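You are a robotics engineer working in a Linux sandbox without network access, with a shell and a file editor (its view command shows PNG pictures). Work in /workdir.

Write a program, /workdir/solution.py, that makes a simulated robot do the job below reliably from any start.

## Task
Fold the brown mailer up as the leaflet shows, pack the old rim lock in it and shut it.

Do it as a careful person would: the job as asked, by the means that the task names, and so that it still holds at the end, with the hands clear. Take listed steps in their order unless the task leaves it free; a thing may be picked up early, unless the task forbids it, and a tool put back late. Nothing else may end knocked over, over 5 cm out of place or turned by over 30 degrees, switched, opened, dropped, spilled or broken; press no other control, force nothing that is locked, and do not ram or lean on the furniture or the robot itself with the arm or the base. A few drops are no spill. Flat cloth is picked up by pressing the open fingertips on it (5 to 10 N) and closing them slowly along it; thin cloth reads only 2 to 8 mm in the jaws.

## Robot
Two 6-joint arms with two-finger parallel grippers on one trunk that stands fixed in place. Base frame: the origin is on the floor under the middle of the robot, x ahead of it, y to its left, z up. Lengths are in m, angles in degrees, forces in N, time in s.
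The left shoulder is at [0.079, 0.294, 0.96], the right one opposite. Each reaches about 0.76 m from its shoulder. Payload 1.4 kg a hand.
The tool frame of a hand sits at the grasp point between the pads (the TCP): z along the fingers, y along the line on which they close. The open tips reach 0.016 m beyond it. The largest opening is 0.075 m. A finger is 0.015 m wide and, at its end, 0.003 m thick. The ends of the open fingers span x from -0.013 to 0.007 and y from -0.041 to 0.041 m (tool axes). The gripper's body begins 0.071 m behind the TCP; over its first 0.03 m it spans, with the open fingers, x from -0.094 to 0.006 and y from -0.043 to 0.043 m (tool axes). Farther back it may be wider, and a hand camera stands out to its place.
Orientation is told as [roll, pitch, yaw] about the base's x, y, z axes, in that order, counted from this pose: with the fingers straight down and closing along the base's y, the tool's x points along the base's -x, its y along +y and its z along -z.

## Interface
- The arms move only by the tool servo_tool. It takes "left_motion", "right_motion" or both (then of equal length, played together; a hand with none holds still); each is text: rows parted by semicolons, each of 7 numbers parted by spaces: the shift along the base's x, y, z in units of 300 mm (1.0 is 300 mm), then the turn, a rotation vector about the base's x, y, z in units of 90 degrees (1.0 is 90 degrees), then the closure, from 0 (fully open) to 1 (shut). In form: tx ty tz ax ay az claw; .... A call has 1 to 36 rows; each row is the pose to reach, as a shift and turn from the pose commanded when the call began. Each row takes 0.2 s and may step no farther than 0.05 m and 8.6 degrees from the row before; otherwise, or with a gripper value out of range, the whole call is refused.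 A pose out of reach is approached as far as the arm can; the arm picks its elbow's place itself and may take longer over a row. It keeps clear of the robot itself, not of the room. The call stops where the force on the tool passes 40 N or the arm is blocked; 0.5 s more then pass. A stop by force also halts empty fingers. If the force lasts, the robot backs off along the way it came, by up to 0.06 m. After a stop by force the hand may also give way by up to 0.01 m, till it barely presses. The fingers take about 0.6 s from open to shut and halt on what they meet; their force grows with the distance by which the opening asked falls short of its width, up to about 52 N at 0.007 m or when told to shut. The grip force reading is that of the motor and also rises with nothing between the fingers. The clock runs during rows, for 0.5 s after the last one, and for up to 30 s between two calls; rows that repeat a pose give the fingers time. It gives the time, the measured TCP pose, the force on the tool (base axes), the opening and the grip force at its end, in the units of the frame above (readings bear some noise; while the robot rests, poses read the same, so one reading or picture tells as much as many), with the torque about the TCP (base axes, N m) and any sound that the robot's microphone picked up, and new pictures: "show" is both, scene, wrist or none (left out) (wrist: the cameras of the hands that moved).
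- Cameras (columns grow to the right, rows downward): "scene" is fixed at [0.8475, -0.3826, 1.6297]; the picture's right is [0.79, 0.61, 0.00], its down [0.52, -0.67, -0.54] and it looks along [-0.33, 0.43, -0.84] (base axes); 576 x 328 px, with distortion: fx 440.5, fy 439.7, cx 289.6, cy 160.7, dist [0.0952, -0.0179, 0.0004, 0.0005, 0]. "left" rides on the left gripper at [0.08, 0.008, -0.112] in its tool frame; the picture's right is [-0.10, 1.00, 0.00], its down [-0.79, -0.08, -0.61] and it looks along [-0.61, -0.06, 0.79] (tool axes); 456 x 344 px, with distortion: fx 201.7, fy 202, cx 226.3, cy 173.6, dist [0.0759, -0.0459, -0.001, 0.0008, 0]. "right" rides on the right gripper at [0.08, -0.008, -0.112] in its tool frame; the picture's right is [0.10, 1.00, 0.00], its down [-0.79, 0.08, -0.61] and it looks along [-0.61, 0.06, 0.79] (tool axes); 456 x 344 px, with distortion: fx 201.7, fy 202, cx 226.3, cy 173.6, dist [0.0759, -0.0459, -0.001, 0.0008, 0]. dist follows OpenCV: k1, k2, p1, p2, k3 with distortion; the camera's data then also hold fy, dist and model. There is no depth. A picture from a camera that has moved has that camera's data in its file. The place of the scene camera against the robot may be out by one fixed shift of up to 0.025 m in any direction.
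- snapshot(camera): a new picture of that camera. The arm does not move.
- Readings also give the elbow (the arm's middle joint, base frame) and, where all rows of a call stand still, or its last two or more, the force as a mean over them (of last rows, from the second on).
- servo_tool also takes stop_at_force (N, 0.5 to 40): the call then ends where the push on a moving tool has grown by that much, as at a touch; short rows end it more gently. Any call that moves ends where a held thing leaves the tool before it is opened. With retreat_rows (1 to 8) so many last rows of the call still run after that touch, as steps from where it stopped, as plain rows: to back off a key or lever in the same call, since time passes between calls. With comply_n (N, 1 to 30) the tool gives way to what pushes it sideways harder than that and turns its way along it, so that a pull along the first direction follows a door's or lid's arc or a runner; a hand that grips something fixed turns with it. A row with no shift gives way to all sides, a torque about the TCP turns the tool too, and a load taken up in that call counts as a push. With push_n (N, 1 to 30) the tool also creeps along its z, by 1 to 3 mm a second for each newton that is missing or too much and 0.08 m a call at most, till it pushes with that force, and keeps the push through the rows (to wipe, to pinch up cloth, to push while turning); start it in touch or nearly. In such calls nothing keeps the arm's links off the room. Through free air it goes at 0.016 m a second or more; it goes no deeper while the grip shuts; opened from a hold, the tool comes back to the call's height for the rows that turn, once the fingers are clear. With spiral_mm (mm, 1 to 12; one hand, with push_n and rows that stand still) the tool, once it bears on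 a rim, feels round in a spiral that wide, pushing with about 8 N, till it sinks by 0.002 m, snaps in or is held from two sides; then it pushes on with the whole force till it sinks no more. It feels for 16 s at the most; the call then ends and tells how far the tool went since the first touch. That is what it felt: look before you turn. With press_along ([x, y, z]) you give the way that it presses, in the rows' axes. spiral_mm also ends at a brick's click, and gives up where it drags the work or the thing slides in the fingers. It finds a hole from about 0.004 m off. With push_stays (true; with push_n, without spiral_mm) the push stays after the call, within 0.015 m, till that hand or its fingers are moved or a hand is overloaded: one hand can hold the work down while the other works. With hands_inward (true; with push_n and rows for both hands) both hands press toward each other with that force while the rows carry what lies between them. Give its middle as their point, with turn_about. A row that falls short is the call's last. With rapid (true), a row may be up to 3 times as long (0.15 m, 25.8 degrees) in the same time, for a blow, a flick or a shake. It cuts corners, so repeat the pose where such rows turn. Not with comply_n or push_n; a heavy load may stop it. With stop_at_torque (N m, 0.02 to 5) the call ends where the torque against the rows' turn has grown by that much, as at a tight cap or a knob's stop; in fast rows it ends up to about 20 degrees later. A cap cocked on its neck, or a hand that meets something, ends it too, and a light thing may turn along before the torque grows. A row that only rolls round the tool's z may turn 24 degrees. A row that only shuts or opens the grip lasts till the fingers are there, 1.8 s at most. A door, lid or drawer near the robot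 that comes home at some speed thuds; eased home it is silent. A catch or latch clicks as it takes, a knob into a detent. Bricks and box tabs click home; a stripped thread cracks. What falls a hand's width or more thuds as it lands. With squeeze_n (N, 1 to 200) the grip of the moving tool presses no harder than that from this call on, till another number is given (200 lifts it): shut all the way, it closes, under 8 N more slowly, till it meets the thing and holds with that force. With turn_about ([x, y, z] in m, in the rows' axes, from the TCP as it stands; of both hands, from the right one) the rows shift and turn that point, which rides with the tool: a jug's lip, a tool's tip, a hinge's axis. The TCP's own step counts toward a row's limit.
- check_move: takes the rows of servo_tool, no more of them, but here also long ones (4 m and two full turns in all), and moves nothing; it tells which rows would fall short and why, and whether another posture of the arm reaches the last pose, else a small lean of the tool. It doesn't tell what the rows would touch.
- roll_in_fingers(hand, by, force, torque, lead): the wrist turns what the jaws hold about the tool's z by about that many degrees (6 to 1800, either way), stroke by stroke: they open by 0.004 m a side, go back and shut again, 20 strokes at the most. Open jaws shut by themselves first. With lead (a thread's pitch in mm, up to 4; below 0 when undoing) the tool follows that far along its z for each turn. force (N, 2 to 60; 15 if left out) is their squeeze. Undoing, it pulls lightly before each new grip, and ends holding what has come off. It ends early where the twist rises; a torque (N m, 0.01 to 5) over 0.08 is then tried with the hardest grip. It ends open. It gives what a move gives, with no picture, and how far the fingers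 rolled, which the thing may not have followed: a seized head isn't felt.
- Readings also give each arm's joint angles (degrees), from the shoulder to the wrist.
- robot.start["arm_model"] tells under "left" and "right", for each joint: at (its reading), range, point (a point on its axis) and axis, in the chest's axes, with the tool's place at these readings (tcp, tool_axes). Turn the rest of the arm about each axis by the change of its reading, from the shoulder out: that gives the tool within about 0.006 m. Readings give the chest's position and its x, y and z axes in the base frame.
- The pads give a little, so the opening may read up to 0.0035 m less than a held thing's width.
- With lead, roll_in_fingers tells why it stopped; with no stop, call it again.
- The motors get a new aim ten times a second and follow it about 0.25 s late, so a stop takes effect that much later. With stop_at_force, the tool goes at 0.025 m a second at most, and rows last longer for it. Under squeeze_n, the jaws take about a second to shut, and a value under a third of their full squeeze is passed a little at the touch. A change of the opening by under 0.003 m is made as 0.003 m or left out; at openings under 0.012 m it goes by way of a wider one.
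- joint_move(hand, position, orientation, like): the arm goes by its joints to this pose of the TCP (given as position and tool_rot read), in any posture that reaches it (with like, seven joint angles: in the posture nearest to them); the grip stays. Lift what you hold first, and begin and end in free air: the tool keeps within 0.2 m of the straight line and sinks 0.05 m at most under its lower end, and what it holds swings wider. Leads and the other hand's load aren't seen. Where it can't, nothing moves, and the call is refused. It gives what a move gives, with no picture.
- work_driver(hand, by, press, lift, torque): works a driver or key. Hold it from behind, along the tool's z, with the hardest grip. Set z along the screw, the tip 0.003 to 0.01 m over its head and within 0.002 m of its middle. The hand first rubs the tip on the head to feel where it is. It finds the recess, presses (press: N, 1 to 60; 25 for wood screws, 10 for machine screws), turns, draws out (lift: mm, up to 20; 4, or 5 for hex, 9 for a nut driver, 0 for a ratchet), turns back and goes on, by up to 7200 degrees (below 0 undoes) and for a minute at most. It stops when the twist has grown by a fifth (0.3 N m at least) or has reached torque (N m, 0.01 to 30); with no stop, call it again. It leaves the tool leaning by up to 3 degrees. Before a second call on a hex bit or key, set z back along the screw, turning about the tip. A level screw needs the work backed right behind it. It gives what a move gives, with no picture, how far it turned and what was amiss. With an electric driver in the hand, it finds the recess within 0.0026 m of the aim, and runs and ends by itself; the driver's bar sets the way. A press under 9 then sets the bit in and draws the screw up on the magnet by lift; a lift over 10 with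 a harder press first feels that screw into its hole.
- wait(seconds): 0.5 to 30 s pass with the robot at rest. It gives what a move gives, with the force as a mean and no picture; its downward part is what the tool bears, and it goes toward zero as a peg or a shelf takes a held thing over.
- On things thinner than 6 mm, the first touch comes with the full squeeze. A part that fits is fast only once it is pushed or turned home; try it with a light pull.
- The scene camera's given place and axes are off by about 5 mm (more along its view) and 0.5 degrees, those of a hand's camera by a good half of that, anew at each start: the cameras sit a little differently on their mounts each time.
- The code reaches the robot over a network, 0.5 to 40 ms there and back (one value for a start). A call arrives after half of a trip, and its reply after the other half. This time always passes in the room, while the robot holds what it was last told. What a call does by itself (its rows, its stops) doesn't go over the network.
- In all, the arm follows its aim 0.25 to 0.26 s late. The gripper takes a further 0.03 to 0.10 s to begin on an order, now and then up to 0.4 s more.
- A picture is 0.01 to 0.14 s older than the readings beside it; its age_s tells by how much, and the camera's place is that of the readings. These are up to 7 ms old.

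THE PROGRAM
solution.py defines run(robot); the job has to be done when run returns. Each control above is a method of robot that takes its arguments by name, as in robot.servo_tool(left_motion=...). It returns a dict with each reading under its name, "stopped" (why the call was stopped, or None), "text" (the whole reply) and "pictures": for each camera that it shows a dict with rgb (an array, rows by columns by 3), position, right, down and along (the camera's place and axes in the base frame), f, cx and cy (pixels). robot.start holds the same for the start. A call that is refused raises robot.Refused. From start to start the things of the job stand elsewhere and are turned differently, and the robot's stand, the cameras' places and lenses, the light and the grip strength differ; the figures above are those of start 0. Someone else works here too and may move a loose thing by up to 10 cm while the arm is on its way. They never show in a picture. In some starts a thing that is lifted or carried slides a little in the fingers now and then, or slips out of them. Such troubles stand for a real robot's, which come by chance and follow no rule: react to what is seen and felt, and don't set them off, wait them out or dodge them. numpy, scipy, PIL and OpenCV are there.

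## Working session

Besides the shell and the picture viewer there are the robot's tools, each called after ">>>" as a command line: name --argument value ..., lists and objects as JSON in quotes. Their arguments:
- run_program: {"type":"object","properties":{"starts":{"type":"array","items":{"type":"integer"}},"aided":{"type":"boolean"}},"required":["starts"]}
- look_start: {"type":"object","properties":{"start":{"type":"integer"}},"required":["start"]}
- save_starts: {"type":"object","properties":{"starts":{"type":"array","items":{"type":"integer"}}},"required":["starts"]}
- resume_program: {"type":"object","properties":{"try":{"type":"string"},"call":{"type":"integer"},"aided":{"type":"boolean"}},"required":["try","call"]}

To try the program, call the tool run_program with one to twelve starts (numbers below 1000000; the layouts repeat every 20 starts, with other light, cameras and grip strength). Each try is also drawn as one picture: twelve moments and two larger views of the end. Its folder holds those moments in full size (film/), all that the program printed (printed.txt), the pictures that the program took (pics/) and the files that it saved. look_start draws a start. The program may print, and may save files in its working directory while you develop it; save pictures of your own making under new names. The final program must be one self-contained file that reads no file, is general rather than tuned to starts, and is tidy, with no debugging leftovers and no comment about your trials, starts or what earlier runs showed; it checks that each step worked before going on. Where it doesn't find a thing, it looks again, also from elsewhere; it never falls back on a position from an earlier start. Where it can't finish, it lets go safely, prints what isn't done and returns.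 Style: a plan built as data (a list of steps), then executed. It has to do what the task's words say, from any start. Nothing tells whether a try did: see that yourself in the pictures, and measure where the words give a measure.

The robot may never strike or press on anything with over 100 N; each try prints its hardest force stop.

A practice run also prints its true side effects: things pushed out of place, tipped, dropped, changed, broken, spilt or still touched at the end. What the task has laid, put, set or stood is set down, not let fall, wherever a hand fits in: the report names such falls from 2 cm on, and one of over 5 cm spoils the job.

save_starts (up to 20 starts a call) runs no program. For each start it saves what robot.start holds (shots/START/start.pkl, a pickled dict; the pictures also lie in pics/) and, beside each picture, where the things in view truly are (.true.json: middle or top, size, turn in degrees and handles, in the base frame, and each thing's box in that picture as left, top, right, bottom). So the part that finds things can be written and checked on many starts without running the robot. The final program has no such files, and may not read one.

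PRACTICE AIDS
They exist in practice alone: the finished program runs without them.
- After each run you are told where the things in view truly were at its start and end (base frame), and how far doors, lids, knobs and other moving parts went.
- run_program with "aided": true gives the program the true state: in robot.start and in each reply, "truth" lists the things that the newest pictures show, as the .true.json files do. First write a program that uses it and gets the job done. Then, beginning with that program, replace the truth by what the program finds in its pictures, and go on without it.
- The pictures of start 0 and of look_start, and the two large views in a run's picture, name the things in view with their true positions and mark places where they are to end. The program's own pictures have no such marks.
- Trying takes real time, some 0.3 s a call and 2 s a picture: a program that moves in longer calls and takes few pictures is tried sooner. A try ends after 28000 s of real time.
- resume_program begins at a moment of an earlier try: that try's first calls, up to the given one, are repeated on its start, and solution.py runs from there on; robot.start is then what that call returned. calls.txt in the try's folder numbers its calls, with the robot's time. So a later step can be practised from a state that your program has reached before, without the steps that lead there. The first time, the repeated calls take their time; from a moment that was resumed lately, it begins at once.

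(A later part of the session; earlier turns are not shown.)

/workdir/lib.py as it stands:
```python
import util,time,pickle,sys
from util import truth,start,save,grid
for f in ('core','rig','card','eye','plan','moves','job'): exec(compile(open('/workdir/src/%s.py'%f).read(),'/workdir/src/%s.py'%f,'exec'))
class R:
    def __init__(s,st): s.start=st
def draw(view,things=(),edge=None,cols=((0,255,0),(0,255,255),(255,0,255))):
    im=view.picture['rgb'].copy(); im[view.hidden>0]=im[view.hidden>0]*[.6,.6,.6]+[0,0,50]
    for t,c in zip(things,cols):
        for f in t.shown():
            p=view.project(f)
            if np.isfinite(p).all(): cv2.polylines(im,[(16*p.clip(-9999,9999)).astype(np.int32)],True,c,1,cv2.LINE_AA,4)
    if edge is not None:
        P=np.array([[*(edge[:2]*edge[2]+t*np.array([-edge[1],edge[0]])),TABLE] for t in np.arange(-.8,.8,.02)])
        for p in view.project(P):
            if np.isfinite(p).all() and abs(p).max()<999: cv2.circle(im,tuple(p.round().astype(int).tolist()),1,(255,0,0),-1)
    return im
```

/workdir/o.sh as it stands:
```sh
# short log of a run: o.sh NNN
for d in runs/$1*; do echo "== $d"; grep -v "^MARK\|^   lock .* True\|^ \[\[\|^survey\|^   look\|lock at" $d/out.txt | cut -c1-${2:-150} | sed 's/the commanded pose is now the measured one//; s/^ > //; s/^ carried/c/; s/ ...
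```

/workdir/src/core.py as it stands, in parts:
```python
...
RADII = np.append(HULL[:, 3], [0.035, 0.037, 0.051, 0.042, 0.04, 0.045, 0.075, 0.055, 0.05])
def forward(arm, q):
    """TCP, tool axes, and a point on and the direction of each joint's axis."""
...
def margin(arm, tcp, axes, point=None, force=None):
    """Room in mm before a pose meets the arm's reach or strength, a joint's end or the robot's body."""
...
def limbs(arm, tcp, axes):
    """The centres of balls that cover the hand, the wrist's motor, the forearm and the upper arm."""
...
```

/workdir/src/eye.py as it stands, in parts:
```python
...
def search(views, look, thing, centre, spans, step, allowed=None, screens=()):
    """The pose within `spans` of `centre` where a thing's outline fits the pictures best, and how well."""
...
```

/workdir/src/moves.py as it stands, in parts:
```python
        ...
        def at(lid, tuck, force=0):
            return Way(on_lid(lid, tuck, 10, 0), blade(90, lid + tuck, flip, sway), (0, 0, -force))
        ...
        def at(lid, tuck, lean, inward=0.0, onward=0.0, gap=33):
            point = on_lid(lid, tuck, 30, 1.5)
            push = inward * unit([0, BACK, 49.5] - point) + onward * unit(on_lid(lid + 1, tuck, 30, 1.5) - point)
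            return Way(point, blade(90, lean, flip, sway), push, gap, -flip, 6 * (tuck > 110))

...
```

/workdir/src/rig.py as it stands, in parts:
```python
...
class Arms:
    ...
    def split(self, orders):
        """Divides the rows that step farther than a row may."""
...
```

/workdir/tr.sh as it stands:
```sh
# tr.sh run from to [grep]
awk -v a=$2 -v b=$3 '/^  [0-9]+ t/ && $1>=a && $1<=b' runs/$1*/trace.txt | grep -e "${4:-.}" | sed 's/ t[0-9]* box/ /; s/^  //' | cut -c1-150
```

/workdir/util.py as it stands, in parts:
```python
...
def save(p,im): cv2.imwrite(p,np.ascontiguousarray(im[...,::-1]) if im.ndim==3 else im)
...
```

>>> run_program --starts '[3,9,0,12]' --aided true

```text
start 3: the program ran to its end; ended at 978 s after 612 calls; force stops 0; side effects: none; picture: runs/073_start3/film.png
truly, at the start (base frame, m): brown mailer middle [0.392, -0.008, 0.741], turned -16.0 degrees; old rim lock middle [0.588, -0.172, 0.75], turned 35.0 degrees; brown mailer inside top [0.393, -0.004, 0.743], turned -16.0 degrees; brown mailer front wall middle [0.373, -0.078, 0.741], turned to 0.0 degrees (shut 90.0, open 0.0); brown mailer left back ear middle [0.31, 0.09, 0.741], turned to 0.0 degrees (shut 90.0, open 0.0); brown mailer left inner wall middle [0.232, 0.037, 0.741], turned to 0.0 degrees (shut 90.0, open 0.0); brown mailer left wall top middle [0.258, 0.03, 0.741], turned to -0.0 degrees (shut 90.0, open 0.0); brown mailer left outer wall middle [0.284, 0.023, 0.741], turned to -0.0 degrees (shut 90.0, open 0.0); brown mailer left front ear middle [0.271, -0.048, 0.741], turned to -0.0 degrees (shut 90.0, open 0.0); brown mailer right front ear middle [0.475, -0.106, 0.741], turned to -0.0 degrees (shut 90.0, open 0.0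); brown mailer left lid wing middle [0.341, 0.159, 0.741], turned to 0.0 degrees (shut 90.0, open 0.0); brown mailer back wall middle [0.412, 0.063, 0.741], turned to -0.0 degrees (shut 90.0, open 0.0); brown mailer lid middle [0.432, 0.132, 0.741], turned to -0.0 degrees (shut 90.0, open 0.0); brown mailer right outer wall middle [0.501, -0.038, 0.741], turned to -0.0 degrees (shut 90.0, open 0.0); brown mailer right wall top middle [0.527, -0.045, 0.741], turned to 0.0 degrees (shut 90.0, open 0.0); brown mailer tuck flap middle [0.45, 0.198, 0.741], turned to -0.0 degrees (shut 90.0, open 0.0)
truly, at the end (base frame, m): brown mailer middle [0.475, 0.001, 0.741], turned -90.0 degrees; old rim lock middle [0.588, -0.172, 0.75], turned 35.0 degrees; brown mailer inside top [0.479, 0.001, 0.743], turned -90.0 degrees; brown mailer left inner wall middle [0.476, 0.124, 0.808], turned to 24.9 degrees (shut 90.0, open 0.0); brown mailer left front ear middle [0.434, 0.087, 0.771], turned to 87.9 degrees (shut 90.0, open 0.0); brown mailer left lid wing middle [0.547, 0.094, 0.835], turned to 0.0 degrees (shut 90.0, open 0.0); brown mailer left wall top middle [0.476, 0.121, 0.782], turned to 8.1 degrees (shut 90.0, open 0.0); brown mailer right inner wall middle [0.474, -0.105, 0.793], turned to 70.8 degrees (shut 90.0, open 0.0); brown mailer right front ear middle [0.433, -0.085, 0.771], turned to 86.1 degrees (shut 90.0, open 0.0); brown mailer tuck flap middle [0.569, 0.0, 0.898], turned to 1.1 degrees (shut 90.0, open 0.0); brown mailer right wall top middle [0.474, -0.124, 0.777], turned to 34.5 degrees (shut 90.0, open 0.0); brown mailer left outer wall middle [0.476, 0.104, 0.76], turned to 51.6 degrees (shut 90.0, open 0.0); brown mailer right lid wing middle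 [0.545, -0.094, 0.835], turned to 0.1 degrees (shut 90.0, open 0.0); brown mailer lid middle [0.546, 0.0, 0.834], turned to -14.3 degrees (shut 90.0, open 0.0); brown mailer left back ear middle [0.506, 0.086, 0.766], turned to 87.3 degrees (shut 90.0, open 0.0); brown mailer front wall middle [0.414, 0.001, 0.763], turned to 62.5 degrees (shut 90.0, open 0.0)
truly, parts that move: brown mailer front wall turns from 90 (shut) to 0 (open) degrees: 0 at the start, 0 to 110.7 on the way, 62.5 at the end; brown mailer left back ear turns from 90 (shut) to 0 (open) degrees: 0 at the start, -61.1 to 148.8 on the way, 87.3 at the end; brown mailer left inner wall turns from 90 (shut) to 0 (open) degrees: 0 at the start, -1.2 to 127.4 on the way, 24.9 at the end; brown mailer left wall top turns from 90 (shut) to 0 (open) degrees: -0 at the start, -3.7 to 77.1 on the way, 8.1 at the end; brown mailer left outer wall turns from 90 (shut) to 0 (open) degrees: -0 at the start, -0 to 90.7 on the way, 51.6 at the end; brown mailer left front ear turns from 90 (shut) to 0 (open) degrees: -0 at the start, -0 to 155.8 on the way, 87.9 at the end; brown mailer right front ear turns from 90 (shut) to 0 (open) degrees: -0 at the start, -0 to 155.2 on the way, 86.1 at the end; brown mailer left lid wing turns from 90 (shut) to 0 (open) degrees: 0 at the start, 0 to 0.1 on the way, 0 at the end

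start 9: the program ran to its end; ended at 899 s after 579 calls; force stops 0; side effects: none; picture: runs/073_start9/film.png
truly, at the start (base frame, m): brown mailer middle [0.371, 0.319, 0.741], turned 46.0 degrees; old rim lock middle [0.599, 0.306, 0.75], turned 164.0 degrees; brown mailer inside top [0.368, 0.322, 0.743], turned 46.0 degrees; brown mailer left back ear middle [0.245, 0.294, 0.741], turned to 0.0 degrees (shut 90.0, open 0.0); brown mailer left outer wall middle [0.292, 0.239, 0.741], turned to -0.0 degrees (shut 90.0, open 0.0); brown mailer left lid wing middle [0.2, 0.354, 0.741], turned to 0.0 degrees (shut 90.0, open 0.0); brown mailer left wall top middle [0.273, 0.219, 0.741], turned to -0.0 degrees (shut 90.0, open 0.0); brown mailer back wall middle [0.318, 0.37, 0.741], turned to -0.0 degrees (shut 90.0, open 0.0); brown mailer left inner wall middle [0.254, 0.2, 0.741], turned to 0.0 degrees (shut 90.0, open 0.0); brown mailer lid middle [0.267, 0.421, 0.741], turned to -0.0 degrees (shut 90.0, open 0.0); brown mailer left front ear middle [0.348, 0.193, 0.741], turned to -0.0 degrees (shut 90.0, open 0.0); brown mailer tuck flap middle [0.218, 0.468, 0.741], turned to -0.0 degrees (shut 90.0, open 0.0); brown mailer front wall middle [0.423, 0.268, 0.741], turned to 0.0 degrees (shut 90.0, open 0.0); brown mailer right back ear middle [0.393, 0.445, 0.741], turned to 0.0 degrees (shut 90.0, open 0.0); brown mailer right lid wing middle [0.332, 0.489, 0.741], turned to 0.0 degrees (shut 90.0, open 0.0); brown mailer right outer wall middle [0.449, 0.399, 0.741], turned to -0.0 degrees (shut 90.0, open 0.0)
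truly, at the end (base frame, m): brown mailer left wall top middle [0.374, 0.247, 0.789], turned to 94.1 degrees (shut 90.0, open 0.0); brown mailer left lid wing middle [0.371, 0.24, 0.77], turned to 88.6 degrees (shut 90.0, open 0.0); brown mailer left outer wall middle [0.375, 0.25, 0.766], turned to 89.4 degrees (shut 90.0, open 0.0); brown mailer left inner wall middle [0.372, 0.244, 0.766], turned to 85.1 degrees (shut 90.0, open 0.0); brown mailer front wall middle [0.29, 0.195, 0.765], turned to 89.0 degrees (shut 90.0, open 0.0); brown mailer lid middle [0.334, 0.172, 0.787], turned to 91.3 degrees (shut 90.0, open 0.0); brown mailer tuck flap middle [0.293, 0.194, 0.764], turned to 88.1 degrees (shut 90.0, open 0.0); brown mailer back wall middle [0.377, 0.149, 0.766], turned to 91.5 degrees (shut 90.0, open 0.0); brown mailer right wall top middle [0.294, 0.097, 0.79], turned to 78.0 degrees (shut 90.0, open 0.0); brown mailer right inner wall middle [0.296, 0.1, 0.768], turned to 100.9 degrees (shut 90.0, open 0.0); brown mailer right outer wall middle [0.293, 0.094, 0.766], turned to 89.5 degrees (shut 90.0, open 0.0); mailer leaflet middle [0.241, 0.647, 0.873], turned -1.0 degrees
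truly, parts that move: brown mailer left back ear turns from 90 (shut) to 0 (open) degrees: 0 at the start, -72.8 to 147.7 on the way, 89.4 at the end; brown mailer left outer wall turns from 90 (shut) to 0 (open) degrees: -0 at the start, -0 to 90.4 on the way, 89.4 at the end; brown mailer left lid wing turns from 90 (shut) to 0 (open) degrees: 0 at the start, 0 to 150.3 on the way, 88.6 at the end; brown mailer left wall top turns from 90 (shut) to 0 (open) degrees: -0 at the start, -0 to 98.4 on the way, 94.1 at the end; brown mailer back wall turns from 90 (shut) to 0 (open) degrees: -0 at the start, -0 to 158.9 on the way, 91.5 at the end; brown mailer left inner wall turns from 90 (shut) to 0 (open) degrees: 0 at the start, 0 to 112.1 on the way, 85.1 at the end; brown mailer lid turns from 90 (shut) to 0 (open) degrees: -0 at the start, -37.7 to 91.3 on the way, 91.3 at the end; brown mailer left front ear turns from 90 (shut) to 0 (open) degrees: -0 at the start, -0 to 152.5 on the way, 89.4 at the end

start 0: the program ran to its end; ended at 1091 s after 707 calls; force stops 0; side effects: none; picture: runs/073_start0/film.png
truly, at the start (base frame, m): brown mailer middle [0.443, 0.029, 0.741], turned -53.0 degrees; old rim lock middle [0.684, -0.074, 0.75], turned -79.0 degrees; brown mailer inside top [0.447, 0.031, 0.743], turned -53.0 degrees; brown mailer left inner wall middle [0.344, 0.162, 0.741], turned to 0.0 degrees (shut 90.0, open 0.0); brown mailer left wall top middle [0.36, 0.14, 0.741], turned to -0.0 degrees (shut 90.0, open 0.0); brown mailer left outer wall middle [0.376, 0.119, 0.741], turned to -0.0 degrees (shut 90.0, open 0.0); brown mailer left back ear middle [0.438, 0.157, 0.741], turned to 0.0 degrees (shut 90.0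, open 0.0); brown mailer left front ear middle [0.322, 0.07, 0.741], turned to -0.0 degrees (shut 90.0, open 0.0); brown mailer left lid wing middle [0.504, 0.192, 0.741], turned to 0.0 degrees (shut 90.0, open 0.0); brown mailer back wall middle [0.502, 0.073, 0.741], turned to -0.0 degrees (shut 90.0, open 0.0); brown mailer front wall middle [0.385, -0.015, 0.741], turned to 0.0 degrees (shut 90.0, open 0.0); brown mailer lid middle [0.56, 0.116, 0.741], turned to -0.0 degrees (shut 90.0, open 0.0); brown mailer tuck flap middle [0.615, 0.156, 0.741], turned to -0.0 degrees (shut 90.0, open 0.0); brown mailer right back ear middle [0.565, -0.013, 0.741], turned to 0.0 degrees (shut 90.0, open 0.0); brown mailer right outer wall middle [0.511, -0.062, 0.741], turned to -0.0 degrees (shut 90.0, open 0.0); brown mailer right front ear middle [0.449, -0.1, 0.741], turned to -0.0 degrees (shut 90.0, open 0.0)
truly, at the end (base frame, m): brown mailer middle [0.353, 0.157, 0.741], turned -124.0 degrees; old rim lock middle [0.361, 0.134, 0.753], turned -124.0 degrees; brown mailer inside top [0.356, 0.155, 0.743], turned -124.0 degrees; brown mailer tuck flap middle [0.312, 0.183, 0.847], turned to 36.5 degrees (shut 90.0, open 0.0); brown mailer left lid wing middle [0.395, 0.222, 0.805], turned to 89.2 degrees (shut 90.0, open 0.0); brown mailer left wall top middle [0.4, 0.228, 0.789], turned to 92.0 degrees (shut 90.0, open 0.0); brown mailer lid middle [0.361, 0.151, 0.818], turned to 51.8 degrees (shut 90.0, open 0.0); brown mailer left outer wall middle [0.402, 0.23, 0.766], turned to 89.4 degrees (shut 90.0, open 0.0); brown mailer front wall middle [0.312, 0.184, 0.765], turned to 90.4 degrees (shut 90.0, open 0.0); brown mailer right lid wing middle [0.309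, 0.092, 0.805], turned to 87.3 degrees (shut 90.0, open 0.0); brown mailer right wall top middle [0.306, 0.086, 0.789], turned to 92.4 degrees (shut 90.0, open 0.0); brown mailer right outer wall middle [0.304, 0.083, 0.766], turned to 89.4 degrees (shut 90.0, open 0.0); brown mailer right inner wall middle [0.308, 0.089, 0.766], turned to 86.7 degrees (shut 90.0, open 0.0); brown mailer back wall middle [0.394, 0.13, 0.766], turned to 91.3 degrees (shut 90.0, open 0.0)
truly, parts that move: brown mailer left inner wall turns from 90 (shut) to 0 (open) degrees: 0 at the start, 0 to 111.8 on the way, 87.2 at the end; brown mailer left wall top turns from 90 (shut) to 0 (open) degrees: -0 at the start, -0 to 92.2 on the way, 92 at the end; brown mailer left outer wall turns from 90 (shut) to 0 (open) degrees: -0 at the start, -0 to 90.1 on the way, 89.4 at the end; brown mailer left back ear turns from 90 (shut) to 0 (open) degrees: 0 at the start, -68.6 to 140.7 on the way, 89.4 at the end; brown mailer left front ear turns from 90 (shut) to 0 (open) degrees: -0 at the start, -0 to 151.8 on the way, 89.4 at the end; brown mailer left lid wing turns from 90 (shut) to 0 (open) degrees: 0 at the start, 0 to 151.7 on the way, 89.2 at the end; brown mailer back wall turns from 90 (shut) to 0 (open) degrees: -0 at the start, -0 to 157.6 on the way, 91.3 at the end; brown mailer front wall turns from 90 (shut) to 0 (open) degrees: 0 at the start, -0.3 to 112.2 on the way, 90.4 at the end
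bring the lock within reach: stopped in row 16 (right hand): the arm was blocked (hand on something outside); the commanded pose is now the measured one
fold the tuck flap: the fingers missed the tuck flap
fold the tuck flap: the fingers missed the tuck flap
fold the tuck flap: the fingers missed the tuck flap
fold the tuck flap: the fingers missed the tuck flap

start 12: the program ran to its end; ended at 240 s after 95 calls; force stops 0; side effects: none; picture: runs/073_start12/film.png
truly, at the start (base frame, m): brown mailer middle [0.264, 0.129, 0.741], turned -11.0 degrees; old rim lock middle [0.513, -0.032, 0.75], turned -102.0 degrees; brown mailer inside top [0.264, 0.133, 0.743], turned -11.0 degrees; brown mailer lid middle [0.29, 0.272, 0.741], turned to -0.0 degrees (shut 90.0, open 0.0); brown mailer back wall middle [0.277, 0.202, 0.741], turned to -0.0 degrees (shut 90.0, open 0.0); brown mailer right lid wing middle [0.383, 0.256, 0.741], turned to 0.0 degrees (shut 90.0, open 0.0); brown mailer right back ear middle [0.381, 0.181, 0.741], turned to 0.0 degrees (shut 90.0, open 0.0); brown mailer tuck flap middle [0.303, 0.339, 0.741], turned to -0.0 degrees (shut 90.0, open 0.0); mailer leaflet middle [0.506, 0.391, 0.873], turned -33.0 degrees; brown mailer left lid wing middle [0.198, 0.291, 0.741], turned to 0.0 degrees (shut 90.0, open 0.0); brown mailer right outer wall middle [0.374, 0.109, 0.741], turned to -0.0 degrees (shut 90.0, open 0.0); brown mailer left back ear middle [0.173, 0.22, 0.741], turned to 0.0 degrees (shut 90.0, open 0.0); brown mailer right wall top middle [0.401, 0.104, 0.741], turned to 0.0 degrees (shut 90.0, open 0.0); brown mailer right inner wall middle [0.427, 0.099, 0.741], turned to 0.0 degrees (shut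 90.0, open 0.0); brown mailer left outer wall middle [0.153, 0.15, 0.741], turned to -0.0 degrees (shut 90.0, open 0.0); brown mailer front wall middle [0.25, 0.057, 0.741], turned to 0.0 degrees (shut 90.0, open 0.0)
truly, at the end (base frame, m): brown mailer middle [0.264, 0.129, 0.741], turned -11.0 degrees; old rim lock middle [0.513, -0.032, 0.75], turned -102.0 degrees; brown mailer inside top [0.264, 0.133, 0.743], turned -11.0 degrees; brown mailer tuck flap middle [0.303, 0.339, 0.741], turned to -0.0 degrees (shut 90.0, open 0.0); brown mailer left lid wing middle [0.198, 0.291, 0.741], turned to 0.0 degrees (shut 90.0, open 0.0); brown mailer lid middle [0.29, 0.272, 0.741], turned to -0.0 degrees (shut 90.0, open 0.0); brown mailer back wall middle [0.277, 0.202, 0.741], turned to -0.0 degrees (shut 90.0, open 0.0); brown mailer left back ear middle [0.173, 0.22, 0.741], turned to 0.0 degrees (shut 90.0, open 0.0); brown mailer right lid wing middle [0.383, 0.256, 0.741], turned to 0.0 degrees (shut 90.0, open 0.0); brown mailer right back ear middle [0.381, 0.181, 0.741], turned to 0.0 degrees (shut 90.0, open 0.0); brown mailer front wall middle [0.25, 0.057, 0.741], turned to 0.0 degrees (shut 90.0, open 0.0); brown mailer left outer wall middle [0.153, 0.15, 0.741], turned to -0.0 degrees (shut 90.0, open 0.0); brown mailer left front ear middle [0.146, 0.078, 0.741], turned to -0.0 degrees (shut 90.0, open 0.0); mailer leaflet middle [0.506, 0.391, 0.873], turned -33.0 degrees; brown mailer left wall top middle [0.126, 0.155, 0.741], turned to -0.0 degrees (shut 90.0, open 0.0); brown mailer right front ear middle [0.355, 0.039, 0.741], turned to -0.0 degrees (shut 90.0, open 0.0)
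truly, parts that move: brown mailer lid turns from 90 (shut) to 0 (open) degrees: -0 at the start, -0 to -0 on the way, -0 at the end; brown mailer back wall turns from 90 (shut) to 0 (open) degrees: -0 at the start, -0 to -0 on the way, -0 at the end; brown mailer right lid wing turns from 90 (shut) to 0 (open) degrees: 0 at the start, 0 to 0 on the way, 0 at the end; brown mailer right back ear turns from 90 (shut) to 0 (open) degrees: 0 at the start, 0 to 0 on the way, 0 at the end; brown mailer tuck flap turns from 90 (shut) to 0 (open) degrees: -0 at the start, -0 to -0 on the way, -0 at the end; brown mailer left lid wing turns from 90 (shut) to 0 (open) degrees: 0 at the start, 0 to 0 on the way, 0 at the end; brown mailer right outer wall turns from 90 (shut) to 0 (open) degrees: -0 at the start, -0 to -0 on the way, -0 at the end; brown mailer left back ear turns from 90 (shut) to 0 (open) degrees: 0 at the start, 0 to 0 on the way, 0 at the end
find the mailer, the lock and the leaflet: a pose was out of reach
find the mailer, the lock and the leaflet: a pose was out of reach
find the mailer, the lock and the leaflet: a pose was out of reach
find the mailer, the lock and the leaflet: a pose was out of reach
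find the mailer, the lock and the leaflet: a pose was out of reach
find the mailer, the lock and the leaflet: a pose was out of reach
```

```bash
cd /workdir && bash o.sh 073 | cut -c1-2600
```

```text
== runs/073_start0
c left(-120 0 3)+right(120 0 3) 3 to(440 -11 -36) miss(-6 3 0); c left(0 0 3) 1 to(414 -10 -36) miss(-1 1 -1); crease: right m20 23/21; front wall: right m19 23/3; back wall: left m13 19/0; c left(25 -54 15) 12 to(420 217 -82) miss(-8 -1 0); right front ear: right m25 0/0; right back ear: right m25 3/0; left back ear: left m21 5/5; left front ear: left m10 7/5; left wall: left m25 1/13; 336 click; c left(25 -54 15) 1 to(427 214 -79) miss(-14 2 0); right wall: right m18 0/10; 388 click; bring the lock within reach: right m25 86/None; bring the lock within reach: right m25 84/None; 425 stopped in row 16 (right hand): the arm was blocked (hand on something outside);  the comma; TROUBLE 425 stopped in row 16 (right hand): the arm was blocked (hand on something outside);  ; bring the lock within reach: right m25 84/None; bring the lock within reach: right m25 83/None; bring the lock within reach: right m25 92/None; c left(45 -54 15) 7 to(338 163 -109) miss(-12 3 0); pack the lock: left m25 6/7; left wing: left m25 3/4; right wing: right m18 2/0; tuck flap: right m25 7/None; tuck flap: right m25 7/None; TROUBLE 618 the fingers missed the tuck flap; tuck flap: right m25 7/None; TROUBLE 632 the fingers missed the tuck flap; tuck flap: right m25 7/None; TROUBLE 646 the fingers missed the tuck flap; shut the lid: right m25 7/None; tuck flap: right m25 7/None; TROUBLE 702 the fingers missed the tuck flap; END t1091 real1292 ['tuck flap', 'shut the lid']; 
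== runs/073_start12
10 right : row 22 (row 22: the arm would meet the robot's body;  short by 0.007 m and 8.0 degr (39 -38 0 131 68 94 96) (97 -15 0 122 54 100 17); 11 right : row 1 (row 1: the arm would meet the robot's body;  short by 0.011 m and 7.0 degree (39 -38 0 131 68 94 96) (97 -15 0 122 54 100 17); 12 right : row 1 (row 1: the arm would meet the robot's body;  short by 0.015 m and 7.0 degree (39 -38 0 131 68 94 96) (97 -15 0 122 54 100 17); TROUBLE 12 a pose was out of reach; 29 left : row 34 (row 34: the arm would meet the robot's body;  short by 0.017 m and 8.0 degre (122 -25 0 104 56 142 -43) (55 41 0 50 82 76 56); 30 left : row 1 (row 1: the arm would meet the robot's body;  short by 0.031 m and 7.0 degrees (122 -25 0 104 56 142 -43) (55 41 0 50 82 76 56); TROUBLE 30 a pose was out of reach; 42 left : row 33 (row 33: the arm would meet the robot's body;  short by 0.004 m and 3.0 degre (95 12 0 114 77 121 -84) (43 32 0 75 66 61 -106); 43 left : row 1 (row 1: the arm would meet the robot's body;  short by 0.016 m and 8.0 degrees (95 12 0 114 77 121 -84) (43 32 0 75 66 61 -106); 44 left : row 1 (row 1: the arm would meet the robot's body;  short by 0.027 m and 8.0 degrees (95 12 0 114 77 121 -84) (43 32 0 75 66 61 -106); TROUBLE 44 a pose was out of reach; 48 left : row 1 (row 1: the arm would meet the robot's body;  short by 0.014 m and 1.0 degrees (95 12 0 114 77 122 -84) (43 32 0 75 66 61 -106); 49 left : row 1 (row 1: the arm would meet the robot's body;  short by 0.028 m and 0.0 degrees (95 12 0 114 77 122 -84) (43 32 0 75 66 61 -106); 53 left : row 1 (row 1: the arm would meet the robot's body;  short by 0.044 m and 4.0 degrees (95 12 0 114 77 122 -84) (41 35 0 52 88 61 -109); 58 left : row 3 (row 3: joint 6 at its end (1 is at the shoulder);  short by 0.009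 m and 3.0 d (87 -18 0 136 64 124 -113) (37 -15 0 131 33 56 106); 59 left : row 1 (row 1: joint 6 at its end (1 is at the shoulder);  short by 0.03 m and 8.0 de (87 -18 0 136 64 124 -113) (37 -15 0 131 33 56 106); TROUBLE 59 a pose was out of reach; 71 left : row 5 (row 5: the arm would meet the robot's body;  short by 0.008 m and 4.0 degrees (102 -19 0 112 78 119 -65) (55 29 0 56 83 81 -95); 72 left : row 1 (row 1: the arm would meet the robot's body;  short by 0.021 m and 7.0 degrees (102 -19 0 112 78 119 -65) (55 29 0 56 83 81 -95); TROUBLE 72 a pose was out of reach; 91 left : row 20 (row 20: the arm would meet the robot's body;  short by 0.025 m and 4.0 degre (107 -28 0 102 48 129 43) (56 41 0 51 82 76 56); 92 left : row 1 (row 1: the arm would meet the robot's body;  short by 0.025 m and 2.0 degree
== runs/073_start3
c left(0 0 3) 5 to(341 -81 -15) miss(4 0 -1); crease: right m22 23/3; front wall: right m19 23/3; back wall: left m25 6/8; c left(-25 -54 15) 12 to(444 7 -90) miss(-2 -2 -1); left back ear: left m25 3/4; right back ear: right m25 5/0; left front ear: left m25 6/19; right front ear: right m25 6/17; right wall: right m25 1/10; left wall: left m25 0/13; left wall: left m25 0/13; left wall: left m25 0/13; left wall: left m25 0/13; left wall: left m25 0/13; 571 stopped in row 5 (left hand): the held thing left the tool;  the commanded pose is now the ; END t978 real1450 ['left wall', 'pack the lock']; 
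== runs/073_start9
c left(0 0 3) 4 to(330 270 46) miss(-6 -10 -4); c left(0 160 3)+right(0 0 3) 1 to(333 260 28) miss(5 1 5); c left(0 160 3)+right(0 0 3) 3 to(348 220 14) miss(6 -3 1); c left(0 160 3)+right(0 0 3) 3 to(364 168 0) miss(-2 -6 0); crease: right m25 0/3; front wall: right m25 0/3; back wall: left m24 6/8; c left(25 -54 15) 10 to(419 217 -86) miss(-4 -2 0); right front ear: right m25 0/0; right back ear: right m25 3/0; left front ear: left m25 0/13; left back ear: left m8 3/13; right wall: right m25 2/10; 385 click; left wall: left m22 3/13; 421 click; c right(45 -54 15) 8 to(324 187 -114) miss(-12 -1 0); pack the lock: left m25 4/4; right wing: right m23 5/0; left wing: left m21 3/4; tuck flap: right m25 7/None; shut the lid: right m15 7/None; 565 stopped in row 2 (right hand): the held thing left the tool;  the commanded pose is now the; 566 stopped in row 1 (right hand): the held thing left the tool;  the commanded pose is now the; 567 stopped in row 1 (right hand): the held thing left the tool;  the commanded pose is now the; END t899 real1158 []; 
```

```bash
cd /workdir && cat > /tmp/rp2.py <<'E'
from lib import *
for h,q in (('right',(97,-15,122,54,100,17)),('left',(122,-25,104,56,142,-43)),('left',(95,12,114,77,121,-84)),('left',(102,-19,112,78,119,-65)),('left',(107,-28,102,48,129,43))):
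    t,a,o,_=forward(h,np.array(q,float)); at=limbs(h,t,a)
    for x0 in (0,-.03,.03):
        d=np.hypot(at[:,0]-x0,at[:,1])-RADII
        print(h,'x0',x0,'pole',d.argmin(),round(d.min()*1000),at[d.argmin()].round(3),end=' | ')
    print(margin(h,t,a).round())
E
python /tmp/rp2.py; python - <<'E'
from PIL import Image
im=Image.open('/workdir/shots/12/pics/000_scene.png').crop((80,0,380,328)).resize((750,820)); im.save('/tmp/a.png')
E
```

```text
right x0 0 pole 11 -10 [ 0.024 -0.006  1.147] | right x0 -0.03 pole 11 19 [ 0.024 -0.006  1.147] | right x0 0.03 pole 11 -26 [ 0.024 -0.006  1.147] | 54.0
left x0 0 pole 3 24 [-0.02   0.041  1.236] | left x0 -0.03 pole 3 20 [-0.02   0.041  1.236] | left x0 0.03 pole 1 29 [0.048 0.045 1.187] | 90.0
left x0 0 pole 13 -17 [ 0.033 -0.007  1.123] | left x0 -0.03 pole 13 13 [ 0.033 -0.007  1.123] | left x0 0.03 pole 13 -43 [ 0.033 -0.007  1.123] | 27.0
left x0 0 pole 11 7 [0.005 0.042 1.187] | left x0 -0.03 pole 11 20 [0.005 0.042 1.187] | left x0 0.03 pole 11 14 [0.005 0.042 1.187] | 24.0
left x0 0 pole 10 30 [-0.003  0.042  1.228] | left x0 -0.03 pole 10 38 [-0.003  0.042  1.228] | left x0 0.03 pole 1 9 [0.05  0.021 1.194] | 114.0
```

View /tmp/a.png

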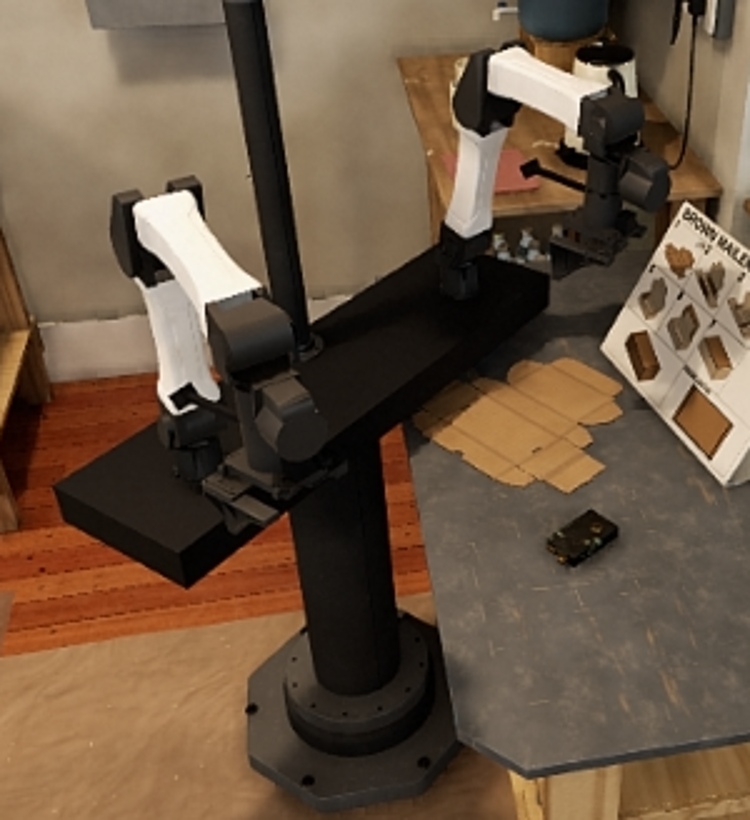

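```bash
cd /workdir && grep MARK runs/073_start3/out.txt | tr '\n' ' '; echo; grep -n "stroke miss" runs/073_start3/trace.txt | tr '\n' ' '; echo; bash tr.sh 073_start3 130 165 "ba=" ; bash tr.sh 073_start3 292 335
```

```text
MARK 0 t0 stage 0 MARK 24 t52 stage 1 MARK 67 t128 stage 2 MARK 107 t179 stage 3 MARK 154 t257 stage 4 MARK 199 t340 stage 4 MARK 226 t389 stage 4 MARK 253 t439 stage 4 MARK 281 t485 stage 5 MARK 333 t566 stage 5 MARK 387 t650 stage 5 MARK 442 t736 stage 5 MARK 495 t812 stage 5 MARK 550 t892 stage 5 
47:   stroke miss 7 84:   stroke miss 3 128:   stroke miss 4 164:   stroke miss 2 188:   stroke miss 2 212:   stroke miss 3 237:   stroke miss 1 258:   stroke miss 0 307:   stroke miss 0 359:   stroke miss 2 411:   stroke miss 5 455:   stroke miss 1 511:   stroke miss 4 
130 (345 -68 -15) |l(27 43 33) e(0 3 -5) w0 ba=106
131 (345 -68 -15) |l(27 33 28) e(0 5 -4) w0 |r(-29 -27 -1) e(2 -3 -4) w0 ba=127
133 (345 -68 -15) |l(27 31 28) e(-1 3 -4) w0 ba=129
134 (345 -68 -15) |l(26 28 31) e(-1 1 -2) w0 ba=131
135 (345 -68 -15) |l(26 25 28) e(-1 6 4) w0 |r(-28 -28 -1) e(3 -4 -4) w0 ba=135 li=-3
137 (345 -68 -15) |l(26 24 27) e(-1 5 3) w0 ba=137
140 (345 -68 -15) |l(26 23 25) e(-1 9 10) w0 |r(-28 -28 -1) e(3 -4 -4) w0 ba=140 li=-10 lbe=-11 rbe=-11
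142 (345 -68 -15) |l(26 21 23) e(-2 7 9) w0 ba=143 lbe=-18 rbe=-18
144 (345 -68 -15) |l(26 19 21) e(-2 5 7) w0 ba=146 li=-19 lbe=-27 rbe=-27
145 (345 -68 -15) |l(26 18 19) e(-1 4 4) w0 ba=150 li=-26 lbe=-43 rbe=-43
146 (345 -68 -15) |l(26 16 17) e(-1 2 2) w0 ba=155 li=-34 lbe=-61 rbe=-61
147 (345 -68 -15) |l(25 135 210) e(-1 -1 0) w0 |r(-29 -28 -1) e(2 -4 -4) w0 ba=91 li=-15 lbe=-31 rbe=-31
165 (344 -65 -16) |l(-27 -52 12) e(-3 5 -3) w2 fr=88 ba=87
294 (446 4 -92) |l(-48 -50 27) e(0 4 2) w2 lo=12 tilt=12
295 (447 4 -92) |r(164 -17 7) e(-1 -1 0) w0 lt=1
296 (447 5 -92) |l(-45 -53 14) e(-2 1 -1) w2 lo=1 ro=16 rt=8 ri=7 tilt=0
297 (447 5 -92) |r(71 -4 14) e(9 -3 -6) w52 |l(-45 -53 14) e(-2 1 -1) w2 rfe=90 rbe=89 ro=90 rt=65 ri=101
298 (447 4 -92) |r(84 -5 18) e(-2 -4 -10) w8 ri=116
299 (446 4 -92) |r(84 -4 18) e(-2 -4 -10) w8 
300 (446 4 -92) |r(85 -6 17) e(-1 -5 -11) w9 
301 (446 4 -92) |r(85 -7 1) e(-1 -7 -9) w9 
302 (446 4 -92) |r(82 -3 25) e(-4 -2 -3) w19 rt=55 ri=108
303 (446 4 -92) |r(83 -2 28) e(-3 -1 0) w16 
304 (446 4 -92) |r(83 -2 28) e(-3 -1 0) w16 
305 (446 4 -92) |r(83 -2 28) e(-3 -1 0) w16 
306 (446 4 -92) |r(83 -1 28) e(-3 -1 0) w16 
307 (446 4 -92) |r(86 -1 28) e(0 -1 0) w8 rt=58 ri=121
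308 (446 4 -92) |r(86 -1 28) e(0 -1 0) w8 
309 (446 4 -92) |r(85 -3 26) e(-1 -2 -2) w9 
310 (446 4 -92) |r(86 -4 3) e(0 -4 -7) w9 rt=65 ri=115
311 (446 4 -92) |r(82 -1 26) e(-4 -1 -2) w18 rt=52 ri=109
312 (446 4 -92) |r(83 -1 26) e(-3 0 -2) w18 
313 (446 4 -92) |r(84 -1 28) e(-2 0 0) w18 
314 (446 4 -92) |r(86 0 29) e(-1 0 1) w8 rt=57 ri=122
315 (446 4 -92) |r(86 0 29) e(0 0 1) w8 
316 (446 4 -92) |r(86 -2 26) e(0 -1 -2) w9 rt=60 ri=120
317 (446 4 -92) |r(86 -5 0) e(0 -5 -10) w9 rt=64 ri=116
318 (446 3 -92) |r(82 0 26) e(-4 1 -2) w18 rt=54 ri=109
319 (446 3 -92) |r(82 0 28) e(-3 1 0) w18 
320 (446 3 -92) |r(82 0 28) e(-3 1 0) w18 
321 (446 3 -92) |r(82 0 28) e(-3 1 0) w18 
322 (446 3 -92) |r(82 0 28) e(-3 1 0) w18 
323 (446 3 -92) |r(82 -1 62) e(0 0 -4) w0 rfe=86 rbe=81 ro=52 rt=36 ri=72
324 (446 3 -92) |r(80 0 50) e(-2 0 -1) w0 rt=38 ri=82
325 (446 3 -92) |r(81 -1 90) e(-1 -1 -1) w0 rt=36 ri=72
326 (446 3 -92) |r(153 -113 268) e(0 0 2) w75 
327 (446 3 -92) |l(-44 -52 16) e(2 1 2) w2 
328 (448 3 -92) |l(-44 -54 17) e(2 2 2) w75 fr=62
329 (448 3 -92) |l(-46 -57 90) e(0 -1 0) w75 
330 (448 3 -92) |l(-102 -33 173) e(-1 -2 0) w75 
334 (448 3 -92) |r(44 -56 88) e(1 -1 -2) w75 
```

```bash
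cd /workdir && grep -c click runs/0[5-7]*/out.txt | grep -v ":0" | tr '\n' ' '; echo; for r in 073_start9 073_start0 072_start2; do n=$(grep -m1 click runs/$r/out.txt | awk '{print $1}'); echo $r $n; bash tr.sh $r $((n-8)) $((n+6)) | cut -d'|' -f2-; done
```

```text
runs/053_start3/out.txt:1 runs/054_start3/out.txt:2 runs/063_start3/out.txt:2 runs/065_start0/out.txt:2 runs/065_start3/out.txt:1 runs/072_start0/out.txt:2 runs/072_start2/out.txt:2 runs/072_start9/out.txt:2 runs/073_start0/out.txt:2 runs/073_start9/out.txt:2 
073_start9 385
l(-45 -43 25) e(-3 1 0) w2 lo=10 tilt=12
r(169 -2 7) e(0 1 0) w0 
l(-43 -43 12) e(-4 0 -3) w2 lo=1 ro=12 rt=7 ri=6 tilt=0
r(68 16 24) e(4 5 4) w52 |l(-43 -44 12) e(-4 0 -3) w2 rfe=89 rbe=90 ro=89 rt=93 ri=67
r(82 15 26) e(-2 1 -2) w9 rt=69 ri=111
r(82 15 27) e(-2 1 -1) w8 
r(82 13 25) e(-1 -2 -3) w9 
r(83 11 5) e(0 -4 -5) w9 ba=88 rt=83 ri=97
r(86 13 18) e(3 -3 -10) w19 rt=81
r(81 17 33) e(-2 2 5) w19 
r(82 15 32) e(-2 0 4) w19 
r(83 16 32) e(-1 1 4) w19 
r(83 15 30) e(0 0 2) w19 
r(81 13 55) e(4 -3 -11) w9 ri=101
073_start0 336
l(-84 0 21) e(1 -4 -7) w8 lt=68 li=112
l(-84 -1 21) e(0 -4 -7) w8 
l(-84 -1 20) e(-1 -7 -8) w9 
l(-83 -2 3) e(0 -9 -7) w9 lt=80 li=101
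l(-83 7 29) e(0 1 1) w19 
l(-83 7 29) e(0 1 1) w9 
l(-83 7 30) e(0 1 2) w9 
l(-83 6 29) e(0 -1 1) w9 
l(-83 6 7) e(0 0 -3) w9 ba=88 lt=82
l(-83 6 29) e(0 0 1) w19 li=99
l(-80 6 64) e(0 -1 -2) w0 
l(-80 6 50) e(0 -2 -1) w0 lt=92 li=87
l(-80 7 92) e(0 -1 1) w0 
l(-69 -30 179) e(0 -1 2) w75 
r(47 -44 12) e(-2 0 3) w2 
072_start2 365
l(-50 -52 25) e(0 3 1) w3 lo=11 tilt=12
r(160 -12 7) e(-1 0 0) w0 
l(-47 -52 13) e(-3 3 -2) w3 lo=1 ro=14 rt=8 ri=7 tilt=0
r(66 3 21) e(7 4 1) w52 |l(-47 -52 13) e(-3 3 -2) w3 rfe=89 rbe=90 ro=89 rt=93 ri=67
r(79 2 25) e(0 -1 -3) w9 rt=70 ri=110
r(80 2 25) e(1 -1 -3) w9 
r(80 1 22) e(1 -5 -6) w9 
r(81 -2 3) e(2 -7 -7) w9 ba=88 rt=82 ri=98
r(81 3 23) e(2 -2 -5) w18 
r(79 4 27) e(0 -1 -1) w18 
r(79 2 58) e(2 -2 -8) w0 
r(76 4 49) e(-1 -1 -2) w0 rt=95 ri=85
r(80 6 93) e(3 2 -8) w0 
r(111 -77 213) e(3 -3 -3) w75 
```

```bash
cd /workdir && for r in 073_start3 072_start3 065_start3 063_start3 073_start9 073_start0 072_start2 072_start9 072_start0; do python - $r <<'E'
import re,sys,glob
st={}
for l in open(glob.glob('/workdir/runs/'+sys.argv[1]+'*')[0]+'/trace.txt'):
    if not re.match(r'  \d+ t',l): continue
    st.update({k:int(v) for k,v in re.findall(r' (\w+)=(-?\d+)',l)})
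    if ' w52' in l or ' w51' in l or ' w53' in l:
        m=[p for p in l.split('|') if re.search('w5[123]',p)][0]; s='l' if '(-' in m[:3] else 'r'
        if st.get(s+'o',0)>80: print(sys.argv[1],l.split()[0],m[:28].strip(),{k:st.get(k) for k in('fr','ba',s+'t',s+'i')})
E
done
```

```text
073_start3 297 r(71 -4 14) e(9 -3 -6) w52 {'fr': 88, 'ba': 80, 'rt': 65, 'ri': 101}
073_start3 349 l(-75 -8 13) e(-9 -5 -7) w52 {'fr': 89, 'ba': 80, 'lt': 77, 'li': 91}
073_start3 463 l(-52 -11 30) e(13 -5 10) w5 {'fr': 89, 'ba': 90, 'lt': 31, 'li': 91}
072_start3 399 l(-67 -1 22) e(-5 0 2) w52 {'fr': 88, 'ba': 76, 'lt': 72, 'li': 80}
072_start3 618 l(-55 -12 14) e(1 -9 -6) w52 {'fr': 89, 'ba': 81, 'lt': 35, 'li': 99}
065_start3 338 r(73 -6 15) e(9 -4 -5) w52 {'fr': 88, 'ba': 80, 'rt': 66, 'ri': 104}
063_start3 318 l(-73 -2 17) e(-8 -1 -3) w52 {'fr': 89, 'ba': 81, 'lt': 86, 'li': 77}
063_start3 348 r(67 -9 15) e(6 -2 -5) w52 {'fr': 89, 'ba': 89, 'rt': 96, 'ri': 60}
073_start9 381 r(68 16 24) e(4 5 4) w52 {'fr': 88, 'ba': 83, 'rt': 93, 'ri': 67}
073_start9 417 l(-70 6 19) e(-5 -1 -1) w52 {'fr': 91, 'ba': 88, 'lt': 98, 'li': 60}
073_start0 327 l(-66 0 17) e(-4 -1 -3) w52 {'fr': 89, 'ba': 83, 'lt': 86, 'li': 70}
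073_start0 384 r(69 6 19) e(7 0 -1) w52 {'fr': 89, 'ba': 88, 'rt': 98, 'ri': 60}
072_start2 361 r(66 3 21) e(7 4 1) w52 {'fr': 89, 'ba': 83, 'rt': 93, 'ri': 67}
072_start2 413 l(-72 -3 21) e(-3 -1 1) w52 {'fr': 89, 'ba': 88, 'lt': 98, 'li': 58}
072_start2 581 l(0 39 200) e(1 -1 1) w51 {'fr': 89, 'ba': 90, 'rt': 95, 'ri': 85}
072_start2 585 l(1 44 170) e(2 0 -1) w51 {'fr': 89, 'ba': 90, 'rt': 95, 'ri': 85}
072_start9 420 l(-71 7 19) e(-4 -3 -1) w52 {'fr': 89, 'ba': 84, 'lt': 96, 'li': 64}
072_start9 453 r(63 11 37) e(-2 2 17) w52 {'fr': 89, 'ba': 88, 'rt': 62, 'ri': 68}
072_start0 378 r(73 1 16) e(5 -2 -4) w52 {'fr': 88, 'ba': 83, 'rt': 90, 'ri': 70}
072_start0 410 l(-66 1 18) e(-5 -1 -2) w52 {'fr': 90, 'ba': 88, 'lt': 98, 'li': 60}
```

```bash
cd /workdir && for r in 073_start3 073_start9 073_start0 072_start2; do echo $r; grep " ba=\| fr=" runs/$r/trace.txt | awk '$1>100 && $1<400 {s=""; for(i=1;i<=NF;i++) if($i ~ /^(ba|fr)=/) s=s $i ","; printf "%s:%s ", $2, s}' | cut -c1-900; echo; done
```

```text
073_start3
t176:ba=13, t190:fr=43, t204:ba=68, t210:ba=84, t211:ba=81, t214:ba=84, t215:ba=98, t216:ba=101, t218:ba=106, t219:ba=127, t220:ba=129, t221:ba=131, t222:ba=135, t224:ba=137, t226:ba=140, t228:ba=143, t229:ba=146, t237:ba=150, t243:ba=155, t248:ba=91, t251:fr=41, t254:fr=49, t283:fr=88,ba=87, t288:fr=84, t290:fr=62, t309:fr=89, t321:ba=80, t336:fr=62, t356:fr=89, t385:fr=62, t406:fr=88, t434:fr=62, t453:fr=89, t480:fr=62, t497:fr=88, t561:fr=62, t579:fr=89, t639:ba=82, t646:fr=62, t666:fr=89, 

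073_start9
t236:fr=5,ba=39, t241:fr=1,ba=14, t269:fr=20, t269:fr=25, t270:fr=32, t271:fr=38, t272:fr=53, t276:fr=59, t276:fr=63, t278:fr=82, t279:fr=102, t286:fr=57, t304:fr=42, t319:ba=67, t324:ba=81, t327:ba=79, t328:ba=84, t329:fr=40,ba=101, t330:ba=104, t332:ba=106, t333:ba=130, t335:ba=132, t337:ba=136, t339:ba=138, t341:ba=142, t343:ba=146, t345:ba=150, t352:ba=158, t363:ba=94, t369:fr=45, t393:fr=86,ba=89, t400:fr=57, t416:fr=88, t443:fr=57,ba=87, t459:fr=89, t469:ba=80, t484:fr=57, t506:fr=89, t531:fr=57, t548:fr=90, t559:ba=83, t573:fr=57, t592:fr=88, t616:ba=88, 

073_start0
t206:fr=23, t207:fr=29, t207:fr=31, t208:fr=41,ba=14, t209:fr=51, t210:fr=56, t214:fr=63, t216:fr=66, t217:fr=83, t218:fr=86, t220:fr=112, t226:fr=63, t245:fr=58, t260:ba=68, t265:ba=83, t268:ba=81, t269:ba=85, t270:ba=98, t271:ba=101, t272:ba=104, t273:ba=107, t273:ba=110, t274:ba=128, t276:ba=130, t278:ba=134, t280:ba=137, t282:ba=140, t283:ba=142, t284:ba=144, t286:ba=147, t293:ba=155, t299:ba=158, t304:ba=92, t342:fr=87,ba=89, t347:fr=81, t349:fr=63, t365:fr=89,ba=87, t391:fr=63, t408:fr=89, t420:ba=83, t436:fr=63, t459:fr=90, t486:fr=63, t502:fr=89, t529:fr=63, t545:fr=89, t575:ba=88, 

072_start2
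t193:fr=10,ba=33, t194:fr=12, t199:fr=1,ba=14, t228:fr=8,ba=34, t229:fr=12, t230:fr=14, t231:fr=17, t234:fr=4,ba=15, t261:fr=25, t262:fr=28, t262:fr=31, t263:fr=38, t264:fr=57, t268:fr=65, t269:fr=82, t270:fr=85, t271:fr=106, t277:fr=60, t295:fr=54, t309:ba=67, t314:ba=84, t315:ba=81, t317:ba=79, t318:ba=84, t321:ba=86, t322:ba=105, t324:ba=108, t325:ba=131, t329:ba=136, t330:ba=139, t332:ba=142, t333:ba=145, t334:ba=148, t336:ba=151, t344:ba=158, t354:ba=94, t358:fr=52, t381:fr=87,ba=89, t388:fr=60, t403:fr=89, t429:fr=60, t444:fr=88,ba=86, t454:ba=80, t469:fr=60, t487:fr=88, t499:ba=83, t515:fr=60, t530:fr=88, t556:fr=60, t573:fr=89, t596:ba=88, 
```

```bash
cd /workdir && grep "MARK\|look" runs/073_start0/out.txt | tail -22 | cut -c1-110; bash tr.sh 073_start0 585 622; bash tr.sh 073_start0 655 690
```

```text
MARK 561 t892 stage 8
   look 565 err(1 6 0) cov0.95 
   look 573 err(0 7 0) cov0.99 
   look 589 err(2 6 1) cov0.98 
MARK 589 t940 stage 9
   look 594 err(0 5 1) cov0.92 
   look 609 err(1 6 0) cov1.00 
MARK 609 t971 stage 9
   look 612 err(1 5 0) cov1.00 
   look 616 err(0 5 1) cov1.00 
MARK 623 t991 stage 9
   look 626 err(1 5 0) cov1.00 
   look 630 err(0 5 0) cov1.00 
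MARK 637 t1008 stage 9
   look 640 err(1 5 0) cov1.00 
   look 644 err(0 5 0) cov1.00 
MARK 651 t1026 stage 10
   look 655 err(0 5 0) cov1.00 
   look 692 err(-1 5 0) cov0.99 
MARK 692 t1068 stage 9
   look 695 err(-1 5 0) cov0.99 
   look 700 err(-1 6 1) cov1.00 
585 (326 166 -110) |l(-24 76 208) e(0 -2 -3) w75 
586 (326 166 -110) |l(-3 -11 281) e(-1 0 1) w75 
590 (326 166 -110) |l(-93 -144 288) e(-1 3 3) w75 
591 (326 166 -110) |r(3 54 208) e(1 -2 -2) w75 
595 (326 166 -110) |r(1 53 154) e(1 -2 -1) w75 
596 (326 166 -110) |r(0 53 153) e(0 -2 -2) w2 li=-0
597 (353 158 -109) |r(1 87 124) e(-1 1 5) w2 ba=89 li=45 tu=81 tilt=56
598 (353 158 -109) |r(1 87 124) e(-1 1 5) w2 
599 (353 158 -109) |r(1 87 124) e(-2 1 5) w2 
600 (353 158 -109) |r(1 87 124) e(-2 1 5) w2 
601 (353 158 -109) |r(1 87 124) e(-1 1 5) w2 
602 (353 158 -109) |r(1 87 124) e(-1 1 5) w2 
603 (332 165 -109) |r(1 53 151) e(0 -1 2) w2 li=16 tu=54 tilt=10
604 (331 165 -109) |r(0 52 150) e(-1 -2 1) w30 li=13 tu=46 tilt=4
605 (331 165 -109) |r(33 25 166) e(0 -1 -4) w30 li=17 tu=40 tilt=0
606 (331 165 -109) |r(219 44 257) e(-2 0 2) w75 li=19
613 (331 165 -109) |r(0 54 209) e(0 -1 -1) w75 
617 (331 165 -109) |r(-1 53 156) e(-1 -1 1) w75 
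618 (331 165 -109) |r(-1 52 152) e(0 -2 -3) w0 
619 (331 165 -109) |r(-1 52 152) e(0 -1 0) w0 
620 (331 165 -109) |r(-1 52 152) e(0 -1 0) w0 
621 (331 165 -109) |r(18 53 236) e(0 0 1) w0 
622 (331 165 -109) |l(-96 -156 283) e(1 -1 1) w75 
656 (331 165 -109) |r(0 75 155) e(0 -1 0) w50 
657 (331 165 -109) |r(1 10 150) e(1 -2 -3) w43 li=25
658 (331 165 -109) |r(2 -15 129) e(1 -4 -2) w32 li=43
659 (331 165 -109) |r(2 -17 120) e(2 -10 -3) w32 li=49
660 (353 157 -124) |r(9 -24 108) e(2 3 -6) w32 li=58
661 (353 157 -124) |r(8 -24 108) e(1 3 -6) w32 
662 (353 157 -124) |r(7 -24 111) e(0 3 -4) w32 
663 (353 157 -124) |r(7 -24 111) e(0 3 -4) w32 
664 (353 157 -124) |r(7 -24 111) e(0 3 -4) w32 
665 (353 157 -124) |r(13 -35 101) e(4 0 -5) w32 ba=91 li=63
666 (353 157 -124) |r(13 -35 100) e(4 0 -5) w32 
667 (353 157 -124) |r(13 -35 101) e(4 0 -4) w32 
668 (353 157 -124) |r(13 -35 101) e(4 0 -4) w32 
669 (353 157 -124) |r(13 -35 102) e(3 0 -4) w32 
670 (353 157 -124) |r(17 -49 90) e(6 -7 -5) w32 li=67 tu=43
671 (353 157 -124) |r(17 -48 91) e(6 -6 -5) w32 
672 (353 157 -124) |r(15 -46 92) e(4 -4 -4) w32 
673 (353 157 -124) |r(13 -44 94) e(1 -2 -2) w32 
674 (353 157 -124) |r(17 -56 78) e(4 -7 -4) w32 li=71 tu=49
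675 (353 157 -124) |r(15 -53 79) e(3 -5 -3) w32 
676 (353 157 -124) |r(15 -52 79) e(2 -3 -3) w32 
677 (353 157 -124) |r(14 -49 79) e(1 0 -3) w32 
678 (353 157 -124) |r(18 -57 61) e(4 -4 -6) w32 li=80
679 (353 157 -124) |r(16 -54 62) e(2 -1 -5) w32 
680 (353 157 -124) |r(16 -54 62) e(2 -1 -5) w32 
681 (353 157 -124) |r(15 -52 64) e(1 1 -3) w32 
682 (353 157 -124) |r(15 -52 64) e(1 1 -3) w32 
683 (353 157 -124) |r(14 -56 54) e(0 -2 2) w32 li=85
684 (353 157 -124) |r(13 -31 65) e(5 0 -7) w47 tu=45
685 (353 157 -124) |r(12 -30 62) e(3 4 2) w55 tu=39
686 (353 157 -124) |r(13 -31 60) e(3 5 9) w55 tu=30
687 (353 157 -124) |r(10 -31 77) e(0 5 1) w55 li=77 tu=36
688 (353 157 -124) |r(10 -32 129) e(1 3 -2) w55 li=52
689 (353 157 -124) |r(220 34 237) e(0 0 1) w75 
```

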